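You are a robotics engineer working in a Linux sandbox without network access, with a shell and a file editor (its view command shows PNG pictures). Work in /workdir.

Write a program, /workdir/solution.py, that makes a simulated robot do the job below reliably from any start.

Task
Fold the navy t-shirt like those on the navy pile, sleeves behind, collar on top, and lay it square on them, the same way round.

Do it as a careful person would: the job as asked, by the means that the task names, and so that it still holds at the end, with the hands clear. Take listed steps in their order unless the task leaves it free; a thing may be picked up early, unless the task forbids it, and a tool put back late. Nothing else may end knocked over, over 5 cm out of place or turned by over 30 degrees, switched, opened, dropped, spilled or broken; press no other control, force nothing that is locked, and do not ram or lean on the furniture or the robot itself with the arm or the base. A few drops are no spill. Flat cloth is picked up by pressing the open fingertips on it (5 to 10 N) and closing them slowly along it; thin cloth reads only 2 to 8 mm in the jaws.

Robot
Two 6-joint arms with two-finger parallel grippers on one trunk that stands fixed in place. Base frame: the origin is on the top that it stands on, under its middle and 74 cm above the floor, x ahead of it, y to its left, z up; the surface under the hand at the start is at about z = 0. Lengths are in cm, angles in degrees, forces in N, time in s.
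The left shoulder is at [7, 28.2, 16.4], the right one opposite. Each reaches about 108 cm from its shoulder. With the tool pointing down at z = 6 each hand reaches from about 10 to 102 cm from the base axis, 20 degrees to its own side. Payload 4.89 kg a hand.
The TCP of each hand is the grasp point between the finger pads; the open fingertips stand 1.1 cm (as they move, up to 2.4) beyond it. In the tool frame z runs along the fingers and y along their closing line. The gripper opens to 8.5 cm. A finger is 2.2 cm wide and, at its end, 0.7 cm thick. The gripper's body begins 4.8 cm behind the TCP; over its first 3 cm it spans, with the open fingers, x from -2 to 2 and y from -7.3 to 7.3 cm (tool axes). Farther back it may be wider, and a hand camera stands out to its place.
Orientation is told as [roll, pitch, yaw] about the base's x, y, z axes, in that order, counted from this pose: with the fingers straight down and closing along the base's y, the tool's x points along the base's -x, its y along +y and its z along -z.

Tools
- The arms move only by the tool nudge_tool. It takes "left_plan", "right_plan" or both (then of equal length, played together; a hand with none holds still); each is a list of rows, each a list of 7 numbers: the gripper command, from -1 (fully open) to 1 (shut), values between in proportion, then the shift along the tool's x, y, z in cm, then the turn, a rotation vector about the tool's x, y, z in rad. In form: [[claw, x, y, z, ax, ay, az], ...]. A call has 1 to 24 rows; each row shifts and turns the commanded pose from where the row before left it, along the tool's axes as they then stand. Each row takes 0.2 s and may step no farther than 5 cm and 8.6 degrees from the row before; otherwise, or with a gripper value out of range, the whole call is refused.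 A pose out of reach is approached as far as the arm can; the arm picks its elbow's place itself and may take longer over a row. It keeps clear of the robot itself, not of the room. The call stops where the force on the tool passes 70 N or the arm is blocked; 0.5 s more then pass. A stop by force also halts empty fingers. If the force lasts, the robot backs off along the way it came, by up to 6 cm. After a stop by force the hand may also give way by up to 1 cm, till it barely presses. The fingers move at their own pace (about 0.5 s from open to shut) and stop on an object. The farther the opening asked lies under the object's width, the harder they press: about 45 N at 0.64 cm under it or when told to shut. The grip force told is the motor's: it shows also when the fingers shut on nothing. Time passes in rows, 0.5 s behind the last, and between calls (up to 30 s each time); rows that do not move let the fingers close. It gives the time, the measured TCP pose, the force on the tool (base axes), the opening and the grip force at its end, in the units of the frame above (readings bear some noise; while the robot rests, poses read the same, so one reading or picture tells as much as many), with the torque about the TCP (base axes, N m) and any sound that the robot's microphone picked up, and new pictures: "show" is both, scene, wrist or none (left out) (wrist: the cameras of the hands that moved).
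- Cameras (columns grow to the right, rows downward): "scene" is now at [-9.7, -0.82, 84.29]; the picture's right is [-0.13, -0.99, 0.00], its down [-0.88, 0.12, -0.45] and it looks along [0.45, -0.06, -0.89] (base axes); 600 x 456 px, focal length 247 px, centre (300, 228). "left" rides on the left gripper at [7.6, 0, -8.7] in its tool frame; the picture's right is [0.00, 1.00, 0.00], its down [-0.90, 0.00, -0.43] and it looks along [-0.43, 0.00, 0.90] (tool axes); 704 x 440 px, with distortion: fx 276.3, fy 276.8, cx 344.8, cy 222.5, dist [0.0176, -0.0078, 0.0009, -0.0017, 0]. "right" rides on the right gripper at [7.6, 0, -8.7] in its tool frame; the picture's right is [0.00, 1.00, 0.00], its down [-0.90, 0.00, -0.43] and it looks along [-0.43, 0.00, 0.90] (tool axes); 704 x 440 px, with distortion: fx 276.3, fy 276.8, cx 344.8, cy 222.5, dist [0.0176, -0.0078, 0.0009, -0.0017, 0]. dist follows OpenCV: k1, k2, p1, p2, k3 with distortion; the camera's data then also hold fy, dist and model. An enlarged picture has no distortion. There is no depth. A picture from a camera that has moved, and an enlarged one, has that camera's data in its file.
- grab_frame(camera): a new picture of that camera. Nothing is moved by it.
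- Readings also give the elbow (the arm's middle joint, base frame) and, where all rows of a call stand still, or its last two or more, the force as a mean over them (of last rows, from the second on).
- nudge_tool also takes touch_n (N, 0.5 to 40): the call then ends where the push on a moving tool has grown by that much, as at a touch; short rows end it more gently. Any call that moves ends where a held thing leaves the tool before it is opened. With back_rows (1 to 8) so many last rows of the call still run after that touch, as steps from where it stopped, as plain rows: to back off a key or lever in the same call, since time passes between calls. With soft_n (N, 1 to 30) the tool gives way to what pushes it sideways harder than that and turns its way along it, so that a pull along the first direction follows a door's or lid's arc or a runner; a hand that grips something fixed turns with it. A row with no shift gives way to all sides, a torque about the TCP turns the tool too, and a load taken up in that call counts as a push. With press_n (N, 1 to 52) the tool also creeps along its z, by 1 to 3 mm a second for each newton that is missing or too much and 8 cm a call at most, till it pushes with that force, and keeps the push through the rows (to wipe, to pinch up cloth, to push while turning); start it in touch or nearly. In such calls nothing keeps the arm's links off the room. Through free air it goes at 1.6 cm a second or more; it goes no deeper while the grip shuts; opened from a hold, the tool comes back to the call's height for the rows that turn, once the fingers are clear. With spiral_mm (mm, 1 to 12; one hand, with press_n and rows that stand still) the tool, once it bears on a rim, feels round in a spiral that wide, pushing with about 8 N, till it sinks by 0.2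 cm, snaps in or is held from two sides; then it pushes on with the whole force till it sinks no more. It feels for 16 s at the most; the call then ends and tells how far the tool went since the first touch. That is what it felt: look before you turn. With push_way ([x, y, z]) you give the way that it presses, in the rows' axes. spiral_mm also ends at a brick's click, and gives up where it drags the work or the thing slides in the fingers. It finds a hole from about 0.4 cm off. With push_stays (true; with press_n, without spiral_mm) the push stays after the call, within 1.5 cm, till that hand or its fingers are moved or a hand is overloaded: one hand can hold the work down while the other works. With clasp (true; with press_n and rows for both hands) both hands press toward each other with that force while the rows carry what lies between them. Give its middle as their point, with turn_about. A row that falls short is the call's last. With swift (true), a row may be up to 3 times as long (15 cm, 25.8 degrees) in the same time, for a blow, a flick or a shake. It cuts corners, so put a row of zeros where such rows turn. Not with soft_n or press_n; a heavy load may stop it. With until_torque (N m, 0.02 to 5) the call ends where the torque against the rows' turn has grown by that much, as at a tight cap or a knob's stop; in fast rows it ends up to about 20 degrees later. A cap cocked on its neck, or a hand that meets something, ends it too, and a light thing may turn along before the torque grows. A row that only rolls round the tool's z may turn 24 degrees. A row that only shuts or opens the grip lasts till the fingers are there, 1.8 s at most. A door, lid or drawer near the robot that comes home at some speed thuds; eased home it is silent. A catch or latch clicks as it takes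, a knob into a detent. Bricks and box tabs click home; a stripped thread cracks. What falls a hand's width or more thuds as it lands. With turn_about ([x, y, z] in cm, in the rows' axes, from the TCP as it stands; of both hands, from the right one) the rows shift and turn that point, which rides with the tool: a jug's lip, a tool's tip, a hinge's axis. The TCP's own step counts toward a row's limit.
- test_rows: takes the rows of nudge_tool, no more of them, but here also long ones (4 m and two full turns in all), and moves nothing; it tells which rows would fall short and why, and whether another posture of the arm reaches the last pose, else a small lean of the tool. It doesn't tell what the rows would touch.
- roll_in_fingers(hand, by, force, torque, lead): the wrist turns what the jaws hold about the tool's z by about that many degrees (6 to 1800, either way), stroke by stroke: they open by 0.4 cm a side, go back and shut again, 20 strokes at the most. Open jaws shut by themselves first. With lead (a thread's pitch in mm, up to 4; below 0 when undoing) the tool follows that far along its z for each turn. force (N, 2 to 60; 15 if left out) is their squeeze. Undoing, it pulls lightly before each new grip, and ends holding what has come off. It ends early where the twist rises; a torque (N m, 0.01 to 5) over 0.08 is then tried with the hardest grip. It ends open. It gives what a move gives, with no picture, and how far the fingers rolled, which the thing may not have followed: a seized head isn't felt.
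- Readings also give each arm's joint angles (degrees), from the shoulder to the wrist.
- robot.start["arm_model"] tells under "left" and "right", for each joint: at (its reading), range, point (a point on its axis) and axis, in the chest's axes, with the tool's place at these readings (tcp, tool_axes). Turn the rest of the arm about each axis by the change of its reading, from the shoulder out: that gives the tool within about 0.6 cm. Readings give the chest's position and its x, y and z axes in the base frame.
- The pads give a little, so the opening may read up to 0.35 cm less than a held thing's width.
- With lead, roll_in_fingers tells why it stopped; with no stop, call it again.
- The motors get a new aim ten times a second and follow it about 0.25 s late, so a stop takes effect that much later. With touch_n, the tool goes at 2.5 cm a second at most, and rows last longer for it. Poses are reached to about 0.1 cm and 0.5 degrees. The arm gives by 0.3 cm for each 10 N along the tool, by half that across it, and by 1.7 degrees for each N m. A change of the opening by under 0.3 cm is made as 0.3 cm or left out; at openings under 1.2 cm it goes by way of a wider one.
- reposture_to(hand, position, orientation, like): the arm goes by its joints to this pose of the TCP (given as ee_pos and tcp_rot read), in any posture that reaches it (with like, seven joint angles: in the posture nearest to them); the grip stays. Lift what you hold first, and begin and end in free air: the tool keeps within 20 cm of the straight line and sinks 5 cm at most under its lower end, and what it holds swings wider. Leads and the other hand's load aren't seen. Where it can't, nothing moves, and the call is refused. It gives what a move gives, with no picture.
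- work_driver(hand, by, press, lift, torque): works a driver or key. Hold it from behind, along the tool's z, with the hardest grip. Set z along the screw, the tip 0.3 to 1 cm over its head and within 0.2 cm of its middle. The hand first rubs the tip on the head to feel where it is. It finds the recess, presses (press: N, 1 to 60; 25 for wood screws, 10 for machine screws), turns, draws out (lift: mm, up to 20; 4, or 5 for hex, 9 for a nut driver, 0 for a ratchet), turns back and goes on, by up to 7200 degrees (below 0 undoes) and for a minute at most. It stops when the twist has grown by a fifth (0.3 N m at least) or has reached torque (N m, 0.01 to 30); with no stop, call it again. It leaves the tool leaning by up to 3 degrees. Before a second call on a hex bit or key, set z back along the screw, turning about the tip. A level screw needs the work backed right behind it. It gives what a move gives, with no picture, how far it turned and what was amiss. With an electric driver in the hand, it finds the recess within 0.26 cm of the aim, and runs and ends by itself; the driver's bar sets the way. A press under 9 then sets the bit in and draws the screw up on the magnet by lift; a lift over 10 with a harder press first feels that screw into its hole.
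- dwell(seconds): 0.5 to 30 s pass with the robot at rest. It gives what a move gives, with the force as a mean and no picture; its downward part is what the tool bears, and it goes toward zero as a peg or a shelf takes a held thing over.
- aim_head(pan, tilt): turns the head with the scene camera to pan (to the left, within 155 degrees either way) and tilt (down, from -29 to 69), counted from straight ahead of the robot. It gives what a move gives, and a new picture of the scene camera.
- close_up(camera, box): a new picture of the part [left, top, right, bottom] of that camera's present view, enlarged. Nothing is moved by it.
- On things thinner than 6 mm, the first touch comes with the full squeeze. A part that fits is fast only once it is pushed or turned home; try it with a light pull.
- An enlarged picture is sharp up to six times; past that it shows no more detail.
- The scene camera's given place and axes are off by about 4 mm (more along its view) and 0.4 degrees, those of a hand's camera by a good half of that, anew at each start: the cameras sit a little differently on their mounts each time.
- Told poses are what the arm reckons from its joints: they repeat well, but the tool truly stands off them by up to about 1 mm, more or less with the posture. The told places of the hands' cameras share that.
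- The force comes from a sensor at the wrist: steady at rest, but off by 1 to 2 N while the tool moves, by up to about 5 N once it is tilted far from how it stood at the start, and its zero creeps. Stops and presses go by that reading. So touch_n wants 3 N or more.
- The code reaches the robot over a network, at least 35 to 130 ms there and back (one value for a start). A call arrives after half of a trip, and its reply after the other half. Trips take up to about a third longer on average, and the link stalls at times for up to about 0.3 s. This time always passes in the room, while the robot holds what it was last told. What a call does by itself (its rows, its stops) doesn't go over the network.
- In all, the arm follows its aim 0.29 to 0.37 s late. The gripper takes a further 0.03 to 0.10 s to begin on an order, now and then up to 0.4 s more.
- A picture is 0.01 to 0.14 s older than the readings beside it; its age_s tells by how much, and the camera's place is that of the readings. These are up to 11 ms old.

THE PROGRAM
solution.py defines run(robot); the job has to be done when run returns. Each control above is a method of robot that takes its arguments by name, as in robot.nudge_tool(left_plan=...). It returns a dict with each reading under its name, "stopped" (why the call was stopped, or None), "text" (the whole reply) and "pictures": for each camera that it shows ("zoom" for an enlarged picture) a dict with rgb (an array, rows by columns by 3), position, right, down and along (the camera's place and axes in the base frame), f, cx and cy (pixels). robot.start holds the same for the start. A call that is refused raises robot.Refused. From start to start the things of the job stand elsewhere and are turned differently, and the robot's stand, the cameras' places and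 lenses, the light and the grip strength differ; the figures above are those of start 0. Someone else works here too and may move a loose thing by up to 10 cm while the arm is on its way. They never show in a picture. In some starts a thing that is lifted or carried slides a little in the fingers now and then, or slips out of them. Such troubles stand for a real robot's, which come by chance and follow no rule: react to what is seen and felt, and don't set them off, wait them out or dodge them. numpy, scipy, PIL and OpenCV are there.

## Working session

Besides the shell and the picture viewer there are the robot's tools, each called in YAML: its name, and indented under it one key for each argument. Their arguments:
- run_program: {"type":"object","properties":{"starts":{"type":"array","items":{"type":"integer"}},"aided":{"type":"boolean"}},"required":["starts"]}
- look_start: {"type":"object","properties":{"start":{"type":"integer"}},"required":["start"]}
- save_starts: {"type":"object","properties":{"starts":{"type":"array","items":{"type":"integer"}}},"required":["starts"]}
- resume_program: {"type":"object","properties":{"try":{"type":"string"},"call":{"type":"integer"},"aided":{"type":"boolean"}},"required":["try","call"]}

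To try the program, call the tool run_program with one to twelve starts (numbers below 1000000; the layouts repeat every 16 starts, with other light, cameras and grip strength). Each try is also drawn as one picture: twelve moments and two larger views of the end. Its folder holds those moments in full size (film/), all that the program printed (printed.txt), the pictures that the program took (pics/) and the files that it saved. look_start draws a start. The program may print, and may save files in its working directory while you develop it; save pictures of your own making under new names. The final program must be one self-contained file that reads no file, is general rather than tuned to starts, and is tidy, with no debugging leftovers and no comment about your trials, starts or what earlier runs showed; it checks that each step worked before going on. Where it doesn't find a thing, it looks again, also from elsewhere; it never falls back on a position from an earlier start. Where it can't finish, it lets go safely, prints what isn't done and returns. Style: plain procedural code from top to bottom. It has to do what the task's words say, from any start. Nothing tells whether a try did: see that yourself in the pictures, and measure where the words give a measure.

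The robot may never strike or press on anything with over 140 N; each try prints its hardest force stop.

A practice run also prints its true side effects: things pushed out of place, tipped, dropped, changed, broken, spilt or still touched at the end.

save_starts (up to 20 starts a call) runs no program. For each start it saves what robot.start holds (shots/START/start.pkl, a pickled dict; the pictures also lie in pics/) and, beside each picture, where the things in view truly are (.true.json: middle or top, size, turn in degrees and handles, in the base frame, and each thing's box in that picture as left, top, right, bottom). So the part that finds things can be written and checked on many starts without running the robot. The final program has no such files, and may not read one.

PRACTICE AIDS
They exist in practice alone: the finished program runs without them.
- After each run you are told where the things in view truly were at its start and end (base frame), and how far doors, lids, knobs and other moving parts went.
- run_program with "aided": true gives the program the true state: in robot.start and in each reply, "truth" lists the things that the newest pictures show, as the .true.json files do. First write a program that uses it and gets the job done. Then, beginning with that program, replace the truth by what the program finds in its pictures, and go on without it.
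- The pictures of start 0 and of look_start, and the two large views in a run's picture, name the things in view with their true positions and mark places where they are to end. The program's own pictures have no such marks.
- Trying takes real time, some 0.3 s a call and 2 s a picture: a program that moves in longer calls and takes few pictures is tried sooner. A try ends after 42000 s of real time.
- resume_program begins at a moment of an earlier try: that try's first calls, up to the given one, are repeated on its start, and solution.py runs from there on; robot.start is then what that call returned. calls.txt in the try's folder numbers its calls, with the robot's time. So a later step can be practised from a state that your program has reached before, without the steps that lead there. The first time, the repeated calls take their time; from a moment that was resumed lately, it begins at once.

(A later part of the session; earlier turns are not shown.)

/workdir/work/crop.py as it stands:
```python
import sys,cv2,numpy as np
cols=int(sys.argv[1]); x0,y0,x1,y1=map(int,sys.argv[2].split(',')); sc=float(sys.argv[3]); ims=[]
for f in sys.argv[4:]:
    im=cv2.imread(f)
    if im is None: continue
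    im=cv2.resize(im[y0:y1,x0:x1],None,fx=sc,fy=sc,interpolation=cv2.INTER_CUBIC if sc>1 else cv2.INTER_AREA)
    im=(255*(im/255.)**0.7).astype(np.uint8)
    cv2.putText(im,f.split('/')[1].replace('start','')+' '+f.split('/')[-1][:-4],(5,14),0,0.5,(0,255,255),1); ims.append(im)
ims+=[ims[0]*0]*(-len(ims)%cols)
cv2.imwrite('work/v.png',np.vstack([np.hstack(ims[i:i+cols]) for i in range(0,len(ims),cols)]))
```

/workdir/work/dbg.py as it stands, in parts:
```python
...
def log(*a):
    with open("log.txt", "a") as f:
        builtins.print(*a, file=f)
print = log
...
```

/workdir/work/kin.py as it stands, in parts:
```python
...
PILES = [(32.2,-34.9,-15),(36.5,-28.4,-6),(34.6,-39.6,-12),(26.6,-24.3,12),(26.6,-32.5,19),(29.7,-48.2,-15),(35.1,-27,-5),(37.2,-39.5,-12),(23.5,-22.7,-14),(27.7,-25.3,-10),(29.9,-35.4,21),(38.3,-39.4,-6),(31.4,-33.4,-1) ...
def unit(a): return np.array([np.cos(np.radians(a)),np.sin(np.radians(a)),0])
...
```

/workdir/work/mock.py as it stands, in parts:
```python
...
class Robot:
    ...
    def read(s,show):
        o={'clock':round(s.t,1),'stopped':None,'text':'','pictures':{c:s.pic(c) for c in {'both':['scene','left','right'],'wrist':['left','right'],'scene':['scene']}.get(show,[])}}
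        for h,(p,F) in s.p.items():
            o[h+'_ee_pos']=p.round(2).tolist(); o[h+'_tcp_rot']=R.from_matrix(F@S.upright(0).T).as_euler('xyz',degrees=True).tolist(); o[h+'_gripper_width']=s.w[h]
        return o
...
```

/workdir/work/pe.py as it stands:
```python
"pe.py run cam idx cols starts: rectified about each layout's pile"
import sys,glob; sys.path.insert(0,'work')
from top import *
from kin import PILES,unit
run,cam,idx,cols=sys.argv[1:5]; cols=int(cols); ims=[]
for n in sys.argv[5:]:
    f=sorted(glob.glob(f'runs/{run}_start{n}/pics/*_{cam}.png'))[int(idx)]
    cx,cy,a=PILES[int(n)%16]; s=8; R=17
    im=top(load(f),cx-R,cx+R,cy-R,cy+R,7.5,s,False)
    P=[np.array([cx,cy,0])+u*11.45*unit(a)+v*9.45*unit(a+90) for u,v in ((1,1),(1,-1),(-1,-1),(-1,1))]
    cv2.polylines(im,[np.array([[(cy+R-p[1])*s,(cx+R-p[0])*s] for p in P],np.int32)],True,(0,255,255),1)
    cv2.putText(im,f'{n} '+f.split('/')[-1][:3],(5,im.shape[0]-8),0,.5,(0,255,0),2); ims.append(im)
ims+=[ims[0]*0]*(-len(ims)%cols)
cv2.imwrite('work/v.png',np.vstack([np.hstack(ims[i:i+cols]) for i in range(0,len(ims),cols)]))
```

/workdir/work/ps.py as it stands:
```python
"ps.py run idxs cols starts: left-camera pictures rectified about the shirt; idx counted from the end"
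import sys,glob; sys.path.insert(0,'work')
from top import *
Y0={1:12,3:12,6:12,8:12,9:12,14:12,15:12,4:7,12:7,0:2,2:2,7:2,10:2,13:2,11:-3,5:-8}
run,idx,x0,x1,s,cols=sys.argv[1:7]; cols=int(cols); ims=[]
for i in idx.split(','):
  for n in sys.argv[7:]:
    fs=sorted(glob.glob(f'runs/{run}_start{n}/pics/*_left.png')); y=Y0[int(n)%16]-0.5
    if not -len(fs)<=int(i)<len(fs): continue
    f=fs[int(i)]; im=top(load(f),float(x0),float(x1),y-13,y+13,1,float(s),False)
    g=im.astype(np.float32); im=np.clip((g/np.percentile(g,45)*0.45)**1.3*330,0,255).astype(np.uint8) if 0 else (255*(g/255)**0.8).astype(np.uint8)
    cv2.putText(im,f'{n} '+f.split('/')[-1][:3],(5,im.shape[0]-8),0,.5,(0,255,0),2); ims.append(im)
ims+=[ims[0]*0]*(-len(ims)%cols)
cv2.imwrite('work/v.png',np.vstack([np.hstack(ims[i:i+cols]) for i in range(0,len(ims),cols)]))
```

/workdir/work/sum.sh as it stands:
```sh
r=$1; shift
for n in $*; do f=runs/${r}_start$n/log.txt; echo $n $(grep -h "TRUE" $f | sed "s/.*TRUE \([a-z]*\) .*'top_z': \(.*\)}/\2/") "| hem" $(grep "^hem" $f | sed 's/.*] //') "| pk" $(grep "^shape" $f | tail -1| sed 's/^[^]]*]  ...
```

run_program:
  starts: [0,1,2,3,4,5,7,8,9,10,12,14]
  aided: true

```text
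start 0: the program ran to its end; ended at 119 s after 59 calls; force stops 0; side effects: none; picture: runs/019_start0/film.png
truly, at the start (base frame, cm): navy t-shirt middle [38.1, 2.0, 0.2], its own corners (two of the hem, then the upper outer ends) [[15.0, -14.7, 0.2], [15.0, 18.6, 0.2], [49.6, 27.2, 0.3], [49.6, -23.2, 0.3]], the middle of its top edge [58.4, 2.0, 0.2], 100% lying open; mailing bags pack middle [62.5, 45.0, 1.8], turned -90.0 degrees; folded red t-shirt middle [36.5, 40.8, 3.1], turned -89.0 degrees; folded navy t-shirt middle [32.2, -34.9, 5.2], turned -105.0 degrees; folded red t-shirt middle [36.9, 40.1, 1.0], turned -91.0 degrees; tissue paper pack middle [62.5, -41.0, 1.8], turned -90.0 degrees; folded navy t-shirt middle [32.0, -35.4, 3.1], turned -103.0 degrees; folded navy t-shirt middle [32.4, -35.9, 1.0], turned -106.0 degrees
truly, at the end (base frame, cm): navy t-shirt middle [32.3, -34.4, 7.7], its own corners (two of the hem, then the upper outer ends) [[42.3, -33.4, 7.6], [40.2, -39.5, 7.1], [34.4, -30.4, 8.1], [34.2, -40.1, 7.2]], the middle of its top edge [42.4, -35.6, 6.6], 26% lying open; folded navy t-shirt middle [32.2, -34.9, 5.2], turned -105.0 degrees; folded navy t-shirt middle [32.0, -35.4, 3.1], turned -103.0 degrees; folded navy t-shirt middle [32.4, -35.9, 1.0], turned -106.0 degrees; tissue paper pack middle [62.5, -41.0, 1.8], turned -90.0 degrees

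start 1: the program ran to its end; ended at 117 s after 63 calls; force stops 0; side effects: none; picture: runs/019_start1/film.png
truly, at the start (base frame, cm): navy t-shirt middle [38.1, 12.0, 0.2], its own corners (two of the hem, then the upper outer ends) [[15.0, -4.7, 0.2], [15.0, 28.6, 0.2], [49.6, 37.2, 0.3], [49.6, -13.2, 0.3]], the middle of its top edge [58.4, 12.0, 0.2], 100% lying open; mailing bags pack middle [62.5, 55.0, 1.8], turned -90.0 degrees; folded red t-shirt middle [36.5, 50.8, 3.1], turned -89.0 degrees; folded red t-shirt middle [36.9, 50.1, 1.0], turned -91.0 degrees; tissue paper pack middle [62.5, -31.0, 1.8], turned -90.0 degrees; folded navy t-shirt middle [36.5, -28.4, 5.2], turned -96.0 degrees; folded navy t-shirt middle [36.3, -28.8, 3.1], turned -95.0 degrees; folded navy t-shirt middle [36.8, -29.6, 1.0], turned -98.0 degrees
truly, at the end (base frame, cm): navy t-shirt middle [36.6, -28.6, 7.7], its own corners (two of the hem, then the upper outer ends) [[47.1, -25.4, 7.3], [45.4, -31.9, 7.0], [36.7, -25.1, 8.0], [38.6, -33.6, 7.3]], the middle of its top edge [46.9, -28.3, 7.0], 25% lying open; folded navy t-shirt middle [36.5, -28.4, 5.2], turned -96.0 degrees; folded navy t-shirt middle [36.3, -28.8, 3.1], turned -95.0 degrees; folded navy t-shirt middle [36.8, -29.6, 1.0], turned -98.0 degrees; tissue paper pack middle [62.5, -31.0, 1.8], turned -90.0 degrees

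start 2: the program ran to its end; ended at 120 s after 61 calls; force stops 0; side effects: none; picture: runs/019_start2/film.png
truly, at the start (base frame, cm): navy t-shirt middle [38.1, 2.0, 0.2], its own corners (two of the hem, then the upper outer ends) [[15.0, -14.7, 0.2], [15.0, 18.6, 0.2], [49.6, 27.2, 0.3], [49.6, -23.2, 0.3]], the middle of its top edge [58.4, 2.0, 0.2], 100% lying open; mailing bags pack middle [62.5, 45.0, 1.8], turned -90.0 degrees; folded red t-shirt middle [36.5, 40.8, 3.1], turned -89.0 degrees; folded red t-shirt middle [36.9, 40.1, 1.0], turned -91.0 degrees; tissue paper pack middle [62.5, -41.0, 1.8], turned -90.0 degrees; folded navy t-shirt middle [34.6, -39.6, 5.2], turned -102.0 degrees; folded navy t-shirt middle [34.4, -40.2, 3.1], turned -101.0 degrees; folded navy t-shirt middle [34.8, -40.7, 1.0], turned -103.0 degrees
truly, at the end (base frame, cm): navy t-shirt middle [35.3, -39.1, 7.5], its own corners (two of the hem, then the upper outer ends) [[46.7, -37.0, 7.1], [44.2, -44.5, 7.1], [34.7, -35.7, 7.5], [35.3, -42.7, 6.8]], the middle of its top edge [44.9, -41.0, 6.8], 27% lying open; folded navy t-shirt middle [34.6, -39.6, 5.2], turned -102.0 degrees; folded navy t-shirt middle [34.4, -40.2, 3.1], turned -101.0 degrees; tissue paper pack middle [62.5, -41.0, 1.8], turned -90.0 degrees

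start 3: the program ran to its end; ended at 112 s after 63 calls; force stops 0; side effects: none; picture: runs/019_start3/film.png
truly, at the start (base frame, cm): navy t-shirt middle [38.1, 12.0, 0.2], its own corners (two of the hem, then the upper outer ends) [[15.0, -4.7, 0.2], [15.0, 28.6, 0.2], [49.6, 37.2, 0.3], [49.6, -13.2, 0.3]], the middle of its top edge [58.4, 12.0, 0.2], 100% lying open; mailing bags pack middle [62.5, 55.0, 1.8], turned -90.0 degrees; folded red t-shirt middle [36.5, 50.8, 3.1], turned -89.0 degrees; tissue paper pack middle [62.5, -31.0, 1.8], turned -90.0 degrees; folded red t-shirt middle [36.9, 50.1, 1.0], turned -91.0 degrees; folded navy t-shirt middle [26.6, -24.3, 5.2], turned -78.0 degrees; folded navy t-shirt middle [26.6, -23.9, 3.1], turned -77.0 degrees; folded navy t-shirt middle [27.3, -24.2, 1.0], turned -80.0 degrees
truly, at the end (base frame, cm): navy t-shirt middle [27.0, -23.2, 7.5], its own corners (two of the hem, then the upper outer ends) [[36.0, -18.0, 7.3], [36.4, -25.4, 7.1], [27.2, -19.3, 7.7], [29.5, -28.2, 7.3]], the middle of its top edge [37.7, -21.0, 6.1], 26% lying open; folded navy t-shirt middle [26.6, -24.3, 5.2], turned -78.0 degrees; folded navy t-shirt middle [26.6, -23.9, 3.1], turned -77.0 degrees; tissue paper pack middle [62.5, -31.0, 1.8], turned -90.0 degrees

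start 4: the program ran to its end; ended at 111 s after 60 calls; force stops 0; side effects: none; picture: runs/019_start4/film.png
truly, at the start (base frame, cm): navy t-shirt middle [38.1, 7.0, 0.2], its own corners (two of the hem, then the upper outer ends) [[15.0, -9.7, 0.2], [15.0, 23.6, 0.2], [49.6, 32.2, 0.3], [49.6, -18.2, 0.3]], the middle of its top edge [58.4, 7.0, 0.2], 100% lying open; mailing bags pack middle [62.5, 50.0, 1.8], turned -90.0 degrees; tissue paper pack middle [62.5, -36.0, 1.8], turned -90.0 degrees; folded red t-shirt middle [36.5, 45.8, 3.1], turned -89.0 degrees; folded red t-shirt middle [36.9, 45.1, 1.0], turned -91.0 degrees; folded navy t-shirt middle [26.6, -32.5, 5.2], turned -71.0 degrees; folded navy t-shirt middle [26.5, -32.7, 3.1], turned -70.0 degrees; folded navy t-shirt middle [27.3, -32.8, 1.0], turned -72.0 degrees
truly, at the end (base frame, cm): navy t-shirt middle [26.3, -33.1, 7.4], its own corners (two of the hem, then the upper outer ends) [[34.0, -24.9, 7.2], [35.4, -33.1, 7.1], [23.5, -30.4, 8.3], [29.3, -36.1, 7.1]], the middle of its top edge [36.4, -28.2, 6.4], 28% lying open; folded navy t-shirt middle [26.6, -32.5, 5.2], turned -71.0 degrees; folded navy t-shirt middle [26.5, -32.7, 3.1], turned -70.0 degrees; folded navy t-shirt middle [27.3, -32.8, 1.0], turned -72.0 degrees; tissue paper pack middle [62.5, -36.0, 1.8], turned -90.0 degrees; microfibre lens cloth middle [28.1, -76.2, 16.1], its own corners [[18.3, -67.8, 16.2], [19.6, -85.5, 16.1], [37.3, -84.3, 16.2], [36.0, -66.7, 16.1]], 100% lying open

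start 5: the program ran to its end; ended at 138 s after 76 calls; force stops 0; side effects: none; picture: runs/019_start5/film.png
truly, at the start (base frame, cm): navy t-shirt middle [38.1, -8.0, 0.2], its own corners (two of the hem, then the upper outer ends) [[15.0, -24.7, 0.2], [15.0, 8.6, 0.2], [49.6, 17.2, 0.3], [49.6, -33.2, 0.3]], the middle of its top edge [58.4, -8.0, 0.2], 100% lying open; mailing bags pack middle [62.5, 35.0, 1.8], turned -90.0 degrees; tissue paper pack middle [62.5, -51.0, 1.8], turned -90.0 degrees; folded navy t-shirt middle [29.7, -48.2, 5.2], turned -105.0 degrees; folded navy t-shirt middle [29.4, -48.6, 3.1], turned -103.0 degrees; folded navy t-shirt middle [29.9, -49.1, 1.0], turned -106.0 degrees; folded red t-shirt middle [36.5, 30.8, 3.1], turned -89.0 degrees; folded red t-shirt middle [36.9, 30.1, 1.0], turned -91.0 degrees
truly, at the end (base frame, cm): navy t-shirt middle [50.1, -7.8, 1.2], its own corners (two of the hem, then the upper outer ends) [[41.8, -3.2, 1.0], [40.9, -11.4, 0.8], [47.4, -3.6, 1.9], [46.7, -13.2, 1.0]], the middle of its top edge [42.7, -11.4, 0.2], 26% lying open; folded navy t-shirt middle [29.7, -48.2, 5.2], turned -105.0 degrees; tissue paper pack middle [62.5, -51.0, 1.8], turned -90.0 degrees; folded navy t-shirt middle [29.4, -48.6, 3.1], turned -103.0 degrees; folded navy t-shirt middle [29.9, -49.1, 1.0], turned -106.0 degrees

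start 7: the program ran to its end; ended at 112 s after 59 calls; force stops 0; side effects: none; picture: runs/019_start7/film.png
truly, at the start (base frame, cm): navy t-shirt middle [38.1, 2.0, 0.2], its own corners (two of the hem, then the upper outer ends) [[15.0, -14.7, 0.2], [15.0, 18.6, 0.2], [49.6, 27.2, 0.3], [49.6, -23.2, 0.3]], the middle of its top edge [58.4, 2.0, 0.2], 100% lying open; tissue paper pack middle [62.5, -41.0, 1.8], turned -90.0 degrees; folded navy t-shirt middle [37.2, -39.5, 5.2], turned -102.0 degrees; folded navy t-shirt middle [37.0, -40.1, 3.1], turned -101.0 degrees; folded navy t-shirt middle [37.4, -40.6, 1.0], turned -104.0 degrees; folded red t-shirt middle [36.5, 40.8, 3.1], turned -89.0 degrees; folded red t-shirt middle [36.9, 40.1, 1.0], turned -91.0 degrees; mailing bags pack middle [62.5, 45.0, 1.8], turned -90.0 degrees
truly, at the end (base frame, cm): navy t-shirt middle [36.2, -39.3, 7.7], its own corners (two of the hem, then the upper outer ends) [[46.9, -34.6, 7.2], [41.6, -42.7, 7.3], [38.5, -34.4, 7.8], [38.6, -43.9, 7.2]], the middle of its top edge [47.0, -41.4, 6.4], 27% lying open; folded navy t-shirt middle [37.2, -39.5, 5.2], turned -102.0 degrees; folded navy t-shirt middle [37.0, -40.1, 3.1], turned -101.0 degrees; folded navy t-shirt middle [37.4, -40.6, 1.0], turned -104.0 degrees; tissue paper pack middle [62.5, -41.0, 1.8], turned -90.0 degrees; lens cleaner pump middle [61.8, -77.0, 28.0], slid to -0.0 (shut 0.0, open 0.6); lens cleaner bottle middle [61.8, -77.0, 21.4], turned -70.0 degrees
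truly, parts that move: lens cleaner pump slides from 0 (shut) to 6 (open) mm: -0 at the start, -0 to -0 on the way, -0 at the end

start 8: the program ran to its end; ended at 111 s after 62 calls; force stops 0; side effects: none; picture: runs/019_start8/film.png
truly, at the start (base frame, cm): navy t-shirt middle [38.1, 12.0, 0.2], its own corners (two of the hem, then the upper outer ends) [[15.0, -4.7, 0.2], [15.0, 28.6, 0.2], [49.6, 37.2, 0.3], [49.6, -13.2, 0.3]], the middle of its top edge [58.4, 12.0, 0.2], 100% lying open; mailing bags pack middle [62.5, 55.0, 1.8], turned -90.0 degrees; folded red t-shirt middle [36.5, 50.8, 3.1], turned -89.0 degrees; tissue paper pack middle [62.5, -31.0, 1.8], turned -90.0 degrees; folded red t-shirt middle [36.9, 50.1, 1.0], turned -91.0 degrees; folded navy t-shirt middle [23.5, -22.7, 5.2], turned -104.0 degrees; folded navy t-shirt middle [23.3, -23.3, 3.1], turned -103.0 degrees
truly, at the end (base frame, cm): navy t-shirt middle [23.4, -22.6, 7.6], its own corners (two of the hem, then the upper outer ends) [[35.8, -19.0, 7.3], [30.9, -26.8, 7.5], [23.5, -18.0, 8.3], [25.7, -27.3, 7.3]], the middle of its top edge [33.4, -24.0, 6.7], 26% lying open; folded navy t-shirt middle [23.5, -22.7, 5.2], turned -104.0 degrees; folded navy t-shirt middle [23.3, -23.3, 3.1], turned -103.0 degrees; folded navy t-shirt middle [23.7, -23.8, 1.0], turned -105.0 degrees; tissue paper pack middle [62.5, -31.0, 1.8], turned -90.0 degrees

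start 9: the program ran to its end; ended at 127 s after 74 calls; force stops 0; side effects: none; picture: runs/019_start9/film.png
truly, at the start (base frame, cm): navy t-shirt middle [38.1, 12.0, 0.2], its own corners (two of the hem, then the upper outer ends) [[15.0, -4.7, 0.2], [15.0, 28.6, 0.2], [49.6, 37.2, 0.3], [49.6, -13.2, 0.3]], the middle of its top edge [58.4, 12.0, 0.2], 100% lying open; folded red t-shirt middle [36.5, 50.8, 3.1], turned -89.0 degrees; mailing bags pack middle [62.5, 55.0, 1.8], turned -90.0 degrees; folded red t-shirt middle [36.9, 50.1, 1.0], turned -91.0 degrees; tissue paper pack middle [62.5, -31.0, 1.8], turned -90.0 degrees; folded navy t-shirt middle [27.7, -25.3, 5.2], turned -100.0 degrees; folded navy t-shirt middle [27.5, -25.9, 3.1], turned -99.0 degrees
truly, at the end (base frame, cm): navy t-shirt middle [29.2, -25.8, 7.6], its own corners (two of the hem, then the upper outer ends) [[39.3, -23.2, 7.2], [37.6, -30.2, 7.1], [30.7, -21.6, 8.1], [31.8, -31.0, 7.6]], the middle of its top edge [38.9, -27.0, 7.0], 25% lying open; folded navy t-shirt middle [27.7, -25.3, 5.2], turned -100.0 degrees; folded navy t-shirt middle [27.5, -25.9, 3.1], turned -99.0 degrees; folded navy t-shirt middle [28.0, -26.5, 1.0], turned -102.0 degrees; tissue paper pack middle [62.5, -31.0, 1.8], turned -90.0 degrees

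start 10: the program ran to its end; ended at 113 s after 59 calls; force stops 0; side effects: none; picture: runs/019_start10/film.png
truly, at the start (base frame, cm): navy t-shirt middle [38.1, 2.0, 0.2], its own corners (two of the hem, then the upper outer ends) [[15.0, -14.7, 0.2], [15.0, 18.6, 0.2], [49.6, 27.2, 0.3], [49.6, -23.2, 0.3]], the middle of its top edge [58.4, 2.0, 0.2], 100% lying open; folded red t-shirt middle [36.5, 40.8, 3.1], turned -89.0 degrees; folded red t-shirt middle [36.9, 40.1, 1.0], turned -91.0 degrees; mailing bags pack middle [62.5, 45.0, 1.8], turned -90.0 degrees; tissue paper pack middle [62.5, -41.0, 1.8], turned -90.0 degrees; folded navy t-shirt middle [29.9, -35.4, 5.2], turned -69.0 degrees; folded navy t-shirt middle [29.8, -35.7, 3.1], turned -68.0 degrees; folded navy t-shirt middle [30.6, -35.8, 1.0], turned -70.0 degrees
truly, at the end (base frame, cm): navy t-shirt middle [29.7, -35.5, 7.8], its own corners (two of the hem, then the upper outer ends) [[38.0, -28.4, 6.9], [39.8, -34.8, 7.4], [29.1, -31.0, 8.7], [34.3, -39.5, 7.2]], the middle of its top edge [39.0, -30.3, 7.0], 26% lying open; folded navy t-shirt middle [29.9, -35.4, 5.2], turned -69.0 degrees; folded navy t-shirt middle [29.8, -35.7, 3.1], turned -68.0 degrees; folded navy t-shirt middle [30.6, -35.8, 1.0], turned -70.0 degrees; tissue paper pack middle [62.5, -41.0, 1.8], turned -90.0 degrees

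start 12: the program ran to its end; ended at 126 s after 66 calls; force stops 0; side effects: none; picture: runs/019_start12/film.png
truly, at the start (base frame, cm): navy t-shirt middle [33.1, 7.0, 0.2], its own corners (two of the hem, then the upper outer ends) [[10.0, -9.7, 0.2], [10.0, 23.6, 0.2], [44.6, 32.2, 0.3], [44.6, -18.2, 0.3]], the middle of its top edge [53.4, 7.0, 0.2], 100% lying open; folded red t-shirt middle [31.5, 45.8, 3.1], turned -89.0 degrees; mailing bags pack middle [57.5, 50.0, 1.8], turned -90.0 degrees; folded red t-shirt middle [31.9, 45.1, 1.0], turned -91.0 degrees; tissue paper pack middle [57.5, -36.0, 1.8], turned -90.0 degrees; folded navy t-shirt middle [31.4, -33.4, 5.2], turned -91.0 degrees; folded navy t-shirt middle [31.4, -33.4, 3.1], turned -90.0 degrees; folded navy t-shirt middle [31.8, -34.1, 1.0], turned -92.0 degrees
truly, at the end (base frame, cm): navy t-shirt middle [31.6, -33.5, 7.5], its own corners (two of the hem, then the upper outer ends) [[42.0, -29.1, 7.3], [40.9, -36.8, 7.0], [30.8, -29.6, 7.6], [34.5, -37.9, 7.2]], the middle of its top edge [41.6, -32.5, 7.1], 26% lying open; folded navy t-shirt middle [31.4, -33.4, 5.2], turned -91.0 degrees; folded navy t-shirt middle [31.4, -33.4, 3.1], turned -90.0 degrees; folded navy t-shirt middle [31.8, -34.1, 1.0], turned -92.0 degrees; tissue paper pack middle [57.5, -36.0, 1.8], turned -90.0 degrees; lens cleaner pump middle [56.8, -72.0, 28.0], slid to -0.0 (shut 0.0, open 0.6)
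truly, parts that move: lens cleaner pump slides from 0 (shut) to 6 (open) mm: -0 at the start, -0 to -0 on the way, -0 at the end

start 14: the program ran to its end; ended at 112 s after 63 calls; force stops 0; side effects: none; picture: runs/019_start14/film.png
truly, at the start (base frame, cm): navy t-shirt middle [38.1, 12.0, 0.2], its own corners (two of the hem, then the upper outer ends) [[15.0, -4.7, 0.2], [15.0, 28.6, 0.2], [49.6, 37.2, 0.3], [49.6, -13.2, 0.3]], the middle of its top edge [58.4, 12.0, 0.2], 100% lying open; folded red t-shirt middle [36.5, 50.8, 3.1], turned -89.0 degrees; mailing bags pack middle [62.5, 55.0, 1.8], turned -90.0 degrees; folded red t-shirt middle [36.9, 50.1, 1.0], turned -91.0 degrees; tissue paper pack middle [62.5, -31.0, 1.8], turned -90.0 degrees; folded navy t-shirt middle [24.2, -20.6, 5.2], turned -109.0 degrees; folded navy t-shirt middle [23.9, -20.7, 3.1], turned -108.0 degrees
truly, at the end (base frame, cm): navy t-shirt middle [24.1, -20.5, 7.4], its own corners (two of the hem, then the upper outer ends) [[35.5, -18.8, 7.5], [32.3, -26.4, 7.2], [24.6, -16.7, 8.0], [25.5, -24.7, 6.8]], the middle of its top edge [34.6, -22.9, 7.1], 28% lying open; folded navy t-shirt middle [24.2, -20.6, 5.2], turned -109.0 degrees; folded navy t-shirt middle [23.9, -20.7, 3.1], turned -108.0 degrees; folded navy t-shirt middle [24.3, -21.2, 1.0], turned -110.0 degrees; tissue paper pack middle [62.5, -31.0, 1.8], turned -90.0 degrees; folded red t-shirt middle [36.5, 50.8, 3.1], turned -89.0 degrees; folded red t-shirt middle [36.9, 50.1, 1.0], turned -91.0 degrees
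```

```bash
cd /workdir; sh work/sum.sh 019 0 1 2 3 4 5 7 8 9 10 12 14; grep -h "^final" runs/019_start{0,1,2,3,4,7,8,9,10,12,14}/log.txt | tr '\n' ';'; python3 work/pe.py 019 right -1 6 0 1 2 3 4 7 8 9 10 12 14; cp work/v.png work/v1.png; python3 work/pg.py 019 4 0 1 2 3 4 5 7 8 9 10 12 14
```

```text
0 2.2 3.3 3.5 10.4 | hem 0.0 18.3 18.5 44.6 | pk -10.6 20.8 18.7 0.886 | w=0.87,0.85 w=0.85,0.81 w=0.81,0.76 | beh 0.0 1.1 | wr 3.1 0
1 2.5 3.6 3.7 10.7 | hem 0.8 18.8 18.2 44.7 | pk -3.1 21.1 18.6 0.885 | w=0.82,0.85 w=0.75,0.82 w=0.71,0.82 | beh 0.0 0.0 | wr 0.8 0
2 2.5 3.2 3.5 9.8 | hem 0.8 19.4 18.8 45.0 | pk 169.7 21.6 19.4 0.914 | w=0.72,0.76 w=0.72,0.76 w=0.68,0.76 | beh 1.4 0.0 | wr 2.7 0 Not done: the t-shirt does not lie square on the pile
3 2.4 3.4 3.4 9.6 | hem 0.0 18.3 18.0 45.3 | pk 8.7 21.6 18.4 0.915 | w=0.97,0.84 w=0.84,0.81 w=0.84,0.81 | beh 1.3 0.0 | wr 1.7 0
4 2.6 3.2 3.3 9.7 | hem 0.0 18.8 18.7 44.8 | pk 23.4 21.7 19.2 0.91 | w=0.84,0.84 w=0.81,0.84 w=0.81,0.84 | beh 0.0 0.0 | wr 2.9 0
5 2.1 3.8 3.8 | hem 0.0 18.4 18.3 44.6 | pk -177.5 22.7 19.8 0.91 | w=0.84,0.81 w=0.84,0.81 w=0.67,0.73 | beh 0.0 4.8 6.9 28.9 | wr 0.0 0 Not done: the folded t-shirt could not be picked up with all its layers
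7 2.5 3.9 3.9 10.5 | hem 0.0 19.0 15.9 44.6 | pk -8.1 20.8 19.7 0.873 | w=0.77,0.66 w=0.73,0.59 w=0.66,0.56 | beh 1.5 0.2 | wr 0.0 0
8 2.1 3.7 3.6 10.1 | hem 0.5 18.5 18.7 44.2 | pk -8.9 21.4 19.0 0.891 | w=0.89,0.79 w=0.84,0.76 w=0.79,0.79 | beh 1.2 0.2 | wr 1.5 0
9 2.0 3.5 3.4 10.6 | hem 0.0 18.3 18.0 44.6 | pk -6.1 22.1 18.0 0.883 | w=0.8,0.84 w=0.84,1.0 w=0.84,0.96 w=0.84,0.92 | beh 7.0 1.5 4.4 | wr 0.0 0
10 2.8 5.4 4.8 10.2 | hem 0.0 18.2 15.8 44.2 | pk 23.0 20.7 18.4 0.894 | w=0.76,0.84 w=0.73,0.84 w=0.73,0.81 | beh 0.5 0.0 | wr 2.5 0
12 2.4 3.7 3.8 10.0 | hem -1.1 18.6 18.5 45.5 | pk -174.2 21.6 19.1 0.915 | w=0.67,0.72 w=0.67,0.72 w=0.67,0.77 | beh 0.0 0.0 | wr 2.5 0 Not done: the t-shirt does not lie square on the pile
14 2.4 3.6 3.5 9.7 | hem 0.0 18.6 17.8 44.2 | pk -15.9 21.2 19.7 0.909 | w=0.93,0.87 w=0.84,0.84 w=0.78,0.81 | beh 0.9 0.2 | wr 0.2 0
final 3.5 0.8 0.1;final 3.1 1.0 0.2;final 178.9 1.1 0.9;final 2.9 1.4 -0.0;final 3.9 1.2 0.8;final 2.6 0.6 1.4;final 5.2 0.8 0.5;final 2.7 1.6 -0.2;final 0.7 0.8 0.0;final 174.2 0.6 0.7;final 2.5 0.7 1.4;
```

View /workdir/work/v1.png

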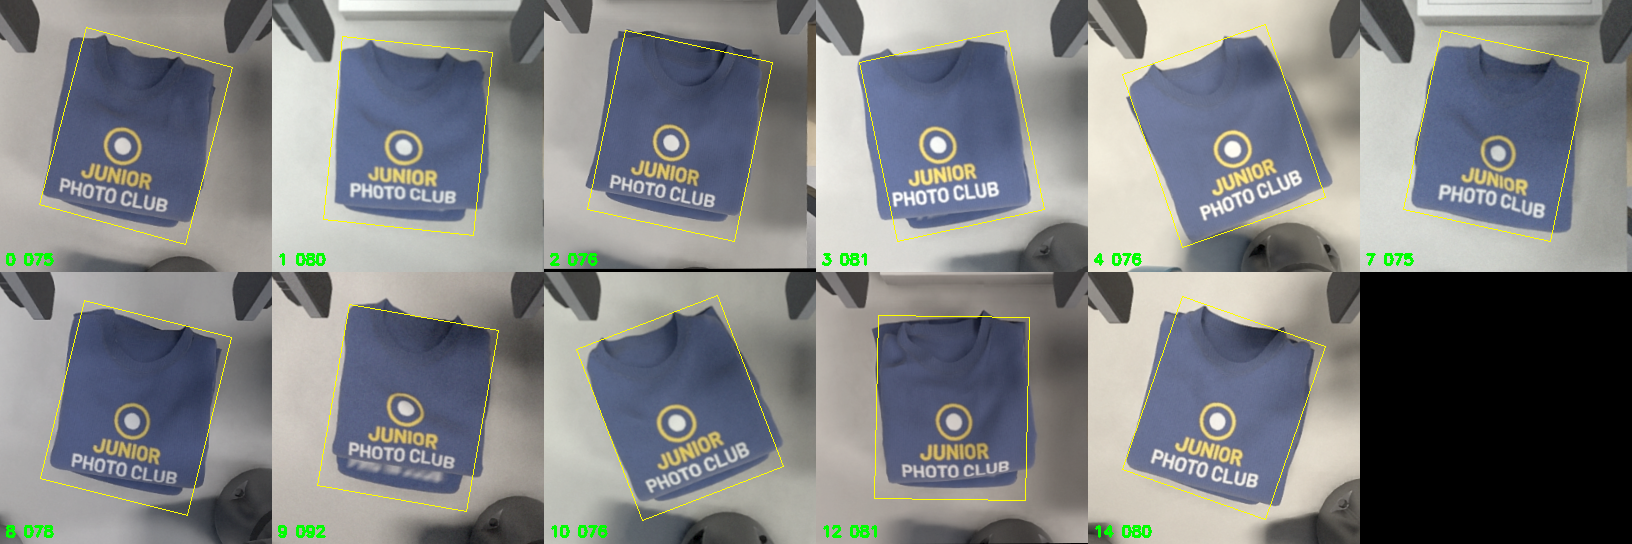

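View /workdir/work/v.png

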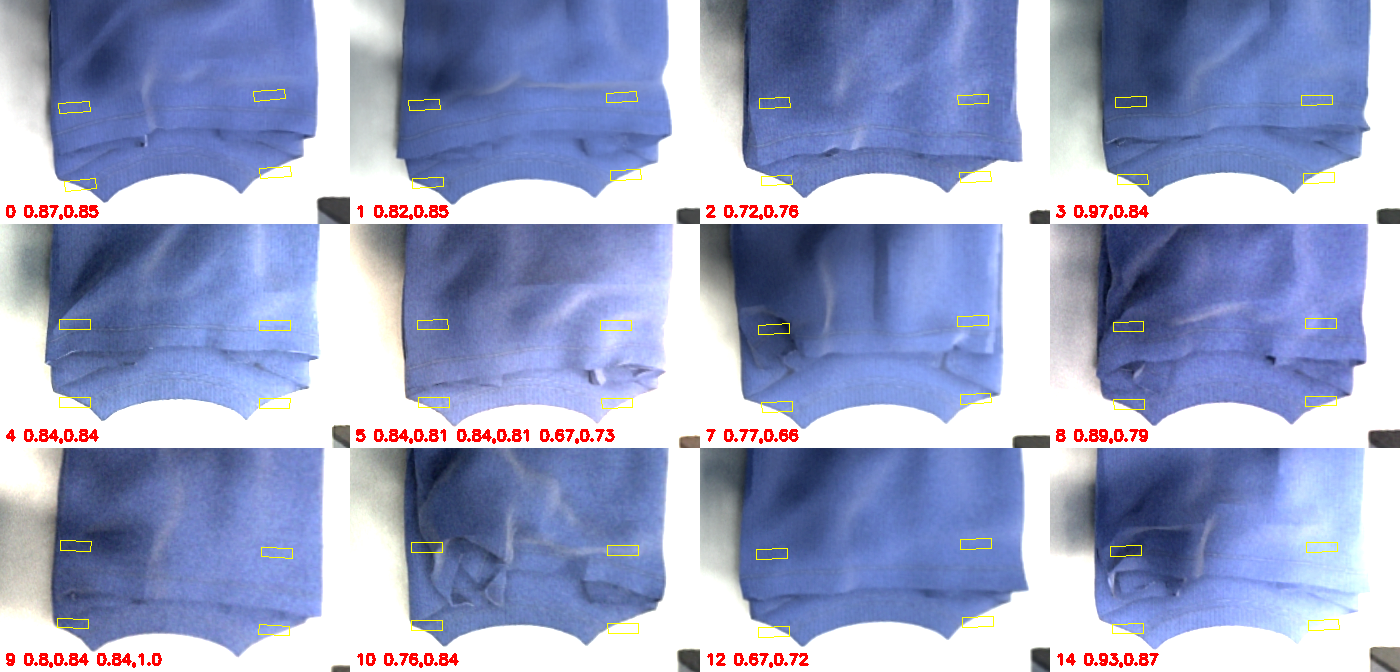

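```bash
cd /workdir && cat > work/score.py <<'EOF'
"score.py run starts: the true corners at the end in the pile's frame"
import sys,re,ast; sys.path.insert(0,'work')
import numpy as np
from kin import PILES,unit
run=sys.argv[1]
for n in sys.argv[2:]:
    m=re.findall(r'TRUE end (.*)',open(f'runs/{run}_start{n}/log.txt').read())
    if not m: continue
    t=ast.literal_eval(m[0]); cx,cy,a=PILES[int(n)%16]
    F=lambda p:((np.array(p)-[cx,cy,0])@np.array([unit(a),unit(a+90)]).T)
    c=F(t['corners']); near=c[c[:,0]<0]; far=c[c[:,0]>0]; near=near[np.argsort(-near[:,1])]; far=far[np.argsort(-far[:,1])]
    ang=np.degrees(np.arctan2(near[1,0]-near[0,0],near[0,1]-near[1,1]))
    print(n,'near u',near[:,0].round(1),'v',near[:,1].round(1),'far u',far[:,0].round(1),'v',far[:,1].round(1),'neck',F(t['neck']).round(1),'mid',F(t['centre']).round(1),'ang',round(ang,1),'top',t['top_z'])
EOF
python3 work/score.py 019 0 1 2 3 4 7 8 9 10 12 14;  grep -h "^behind\|^pinch" runs/019_start{5,9}/log.txt | tail -n 22; ls runs/019_start{5,9}/pics/*_left.png | xargs -n1 basename | cut -c1-3 | tr '\n' ' '
```

```text
0 near u [-9.7 -8.2] v [ 8.6 -9.1] far u [ 9.5 10.3] v [10.4 -7.8] neck [10.  2.] mid [-0.   0.5] ang 4.6 top 10.4
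1 near u [-8.9 -7.6] v [ 8.2 -9.6] far u [9.9 9.6] v [ 9.7 -8.7] neck [10.3  1.2] mid [ 0.1 -0.2] ang 4.1 top 10.7
2 near u [-8.6 -8.3] v [ 9.8 -9.1] far u [11.3 11.8] v [10.6 -7.4] neck [10.4  0.8] mid [0.6 0.6] ang 1.0 top 9.8
3 near u [-7.9 -9.3] v [10.7 -7.2] far u [12.1 10. ] v [ 9.6 -8.5] neck [11.5  0.9] mid [0.6 1. ] ang -4.6 top 9.6
4 near u [-10.5  -9.3] v [  8.4 -10.3] far u [ 9.  10.8] v [10.1 -7.7] neck [10.7  0.9] mid [-0.5 -0.5] ang 3.9 top 9.7
7 near u [-9.4 -8.4] v [  8.9 -10.4] far u [9.3 9.8] v [ 9.2 -8.3] neck [10.   0.2] mid [-1. -0.] ang 2.8 top 10.5
8 near u [-9.4 -7.9] v [ 8.8 -9.9] far u [9.5 9.7] v [10.8 -8.8] neck [9.9 1.1] mid [-0.1  0.1] ang 4.5 top 10.1
9 near u [-7.2 -6.6] v [ 8.  -9.7] far u [11.4 11.8] v [ 9.2 -8. ] neck [11.3  0.3] mid [ 1.6 -0.2] ang 1.9 top 10.6
10 near u [-9.3 -8.4] v [ 8.8 -9.9] far u [ 9.5 10.4] v [ 8.8 -8. ] neck [10.3  1.5] mid [-0.2 -0. ] ang 2.6 top 10.2
12 near u [-9.7 -7.5] v [ 7.8 -9.8] far u [ 9.7 10.6] v [10.8 -8.9] neck [10.2  1.1] mid [ 0.2 -0.1] ang 7.1 top 10.0
14 near u [-10.2  -8.7] v [  8.7 -10.1] far u [ 9.1 10.8] v [10.7 -8.1] neck [10.6  1.2] mid [-0.1  0.1] ang 4.5 top 9.7
pinch t=14.6 w=0.31,0.28 z=2.66,2.63 
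pinch t=35.5 w=0.31,0.31 z=2.66,2.74 
pinch t=55.2 w=0.36,0.39 z=2.83,2.78 
pinch t=89.2 w=0.84,0.81 z=2.88,2.86 
behind left [0.0, 0.0, 0.0, 0.0, 0.0, 0.0]
behind right [4.8, 2.5, 1.1, 0.0, 0.0, 0.0]
pinch t=105.6 w=0.84,0.81 z=2.86,2.83 
behind left [6.9, 4.1, 1.6, 0.0, 0.0, 0.0]
pinch t=122.0 w=0.67,0.73 z=3.05,2.91 
behind left [28.9, 23.6, 17.5, 12.1, 7.0, 2.3]
pinch t=13.6 w=0.36,0.28 z=2.65,2.63 
pinch t=32.5 w=0.32,0.32 z=2.65,2.63 
pinch t=51.5 w=0.32,0.36 z=2.82,2.8 
pinch t=86.7 w=0.8,0.84 z=2.91,2.81 
behind left [7.0, 4.5, 1.7, 0.1, 0.0, 0.0]
pinch t=102.5 w=0.84,1.0 z=2.83,2.82 
behind left [1.5, 0.0, 0.0, 0.0, 0.0, 0.0]
behind right [4.4, 1.9, 0.3, 0.0, 0.0, 0.0]
000 005 007 013 018 022 028 033 035 041 046 054 059 063 069 071 075 082 084 088 094 000 004 011 016 021 024 029 034 038 043 049 057 061 065 071 073 077 079 082 083 085 
```

```bash
cd /workdir && python3 work/crop.py 5 170,60,560,400 0.75 runs/019_start5/pics/{063_right,075_left,075_right,088_left}.png runs/019_start9/pics/065_left.png runs/019_start9/pics/077_right.png runs/019_start9/pics/079_right.png runs/019_start5/pics/{069,082}_left.png runs/019_start9/pics/071_left.png
```

```text
(no output)
```

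View /workdir/work/v.png

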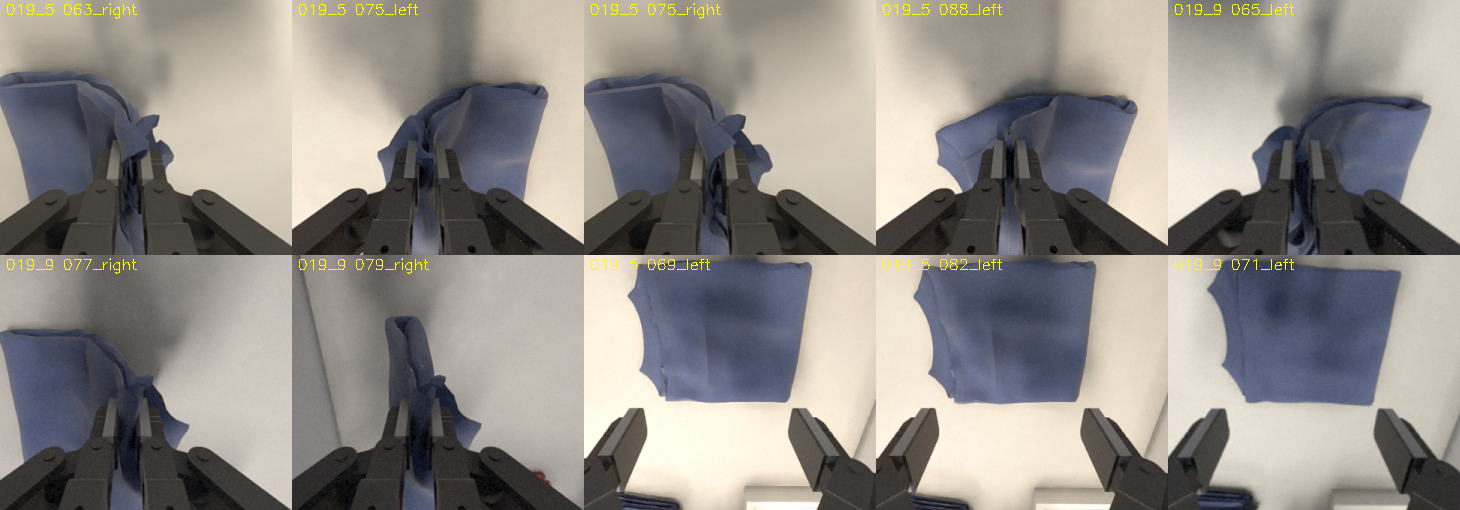

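```bash
cd /workdir && grep -h "^behind" runs/016_start7/log.txt; ls runs/019_start0/film/; f=""; for n in 0 1 8 4; do L=$(ls runs/019_start$n/pics/*_left.png | tail -n 2); for x in $L; do f="$f $x ${x/_left/_right}"; done;  done; python3 work/crop.py 4 100,110,600,400 0.75 $f
```

```text
behind left [7.9, 3.7, 0.5, 0.0, 0.0, 0.0]
behind left [1.8, 0.1, 0.0, 0.0, 0.0, 0.0]
behind right [0.0, 0.0, 0.0, 0.0, 0.0, 0.0]
00_0s.png
01_14s.png
02_26s.png
03_35s.png
04_48s.png
05_63s.png
06_74s.png
07_86s.png
08_93s.png
09_98s.png
10_112s.png
11_119s.png
```

View /workdir/work/v.png

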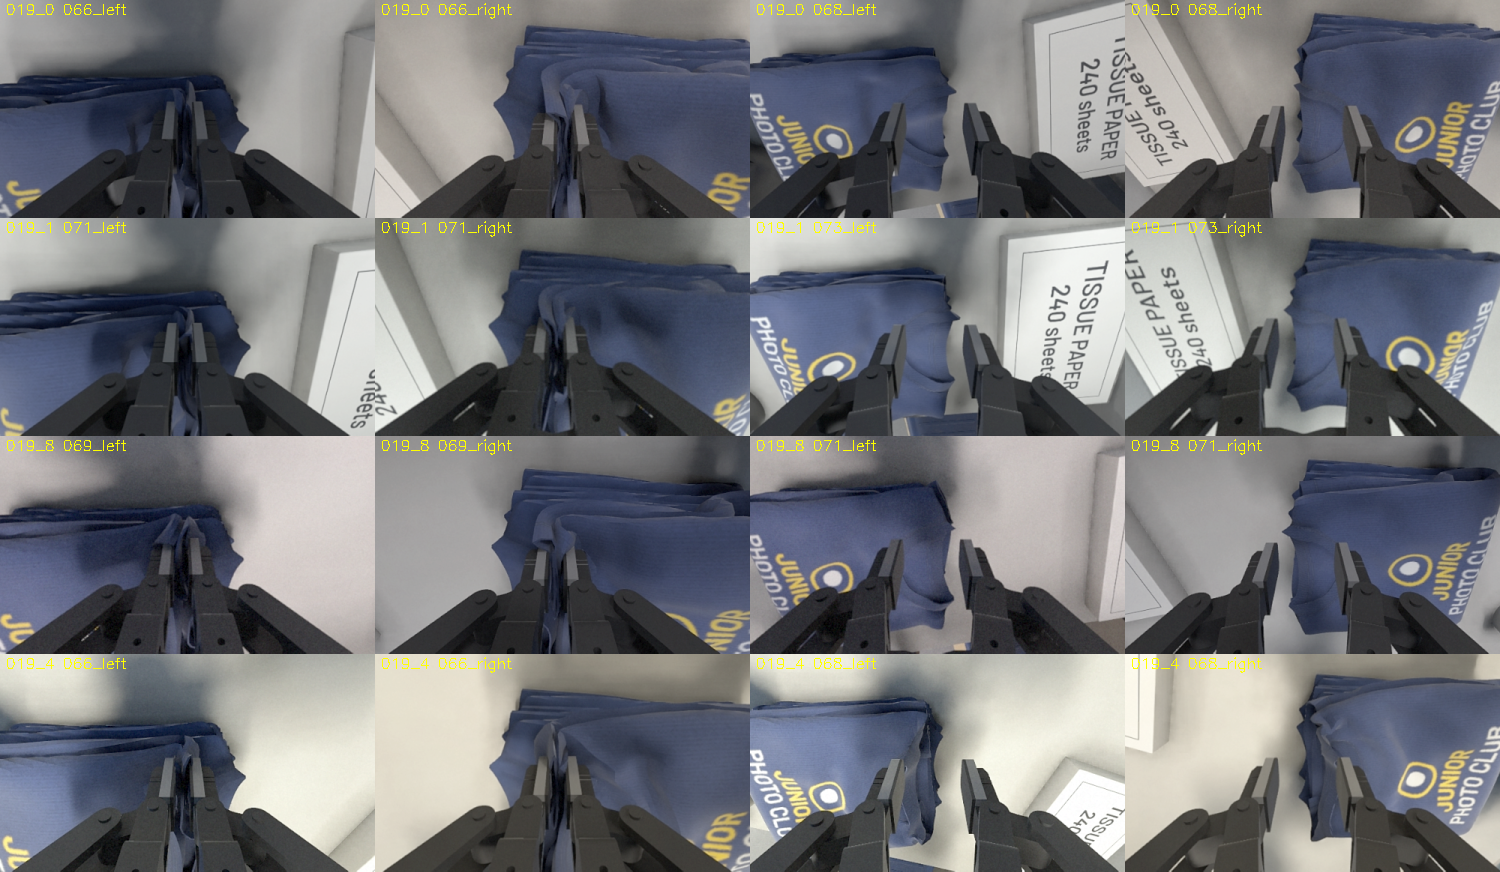

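```bash
cd /workdir && grep -h "^flaps\|^try\|^gap" runs/019_start{7,10,8,14,0}/log.txt | tr '\n' ';' | cut -c1-1500; echo; python3 work/ps.py 019 4,7 12 62 5.2 12 0 1 2 3 4 5 7 8 9 10 12 14; for n in 0 7 8 12; do ls runs/019_start$n/pics/*_left.png | xargs -n1 basename | cut -c1-3 | tr '\n' ' '; echo; done
```

```text
flaps [ 6.7 15.4];gap 48.2;try 0 0 left;flaps [-3.2 -1.3];flaps [ 4.3 15.9];gap 9.6;try 0 0 right;flaps [-2.7 -0.4];flaps [ 6.4 15. ];gap 46.5;try 0 0 left;flaps [-1.4 -0.5];flaps [ 6.  16.2];gap 11.4;try 0 0 right;flaps [-3.  -1.6];flaps [ 6.5 15.2];gap 39.5;try 0 0 left;try 12 0 left;try 22 0 left;try 30 0 left;flaps [-1.9 -1.4];flaps [ 5.5 15.6];gap 7.2;try 0 0 right;flaps [ 0.2 -0.7];flaps [ 6.4 15. ];gap 36.1;try 0 0 left;try 12 0 left;try 22 0 left;try 30 0 left;flaps [-1.  -1.2];flaps [ 6.3 15.6];gap 4.2;try 0 0 right;flaps [-0.9 -0.7];flaps [ 6.5 15.2];gap 42.2;try 0 0 left;flaps [ 0.1 -1.1];flaps [ 7.5 15.8];gap 7.3;try 0 0 right;flaps [-0.3 -1.1];

000 005 007 013 018 020 026 031 033 039 044 052 057 061 062 065 066 068 
000 004 007 013 018 020 026 031 033 039 044 052 057 061 062 065 066 068 
000 005 010 016 021 023 029 034 036 042 047 055 060 064 065 068 069 071 
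000 004 010 013 019 024 026 032 037 039 045 050 058 063 067 068 071 072 074 
```

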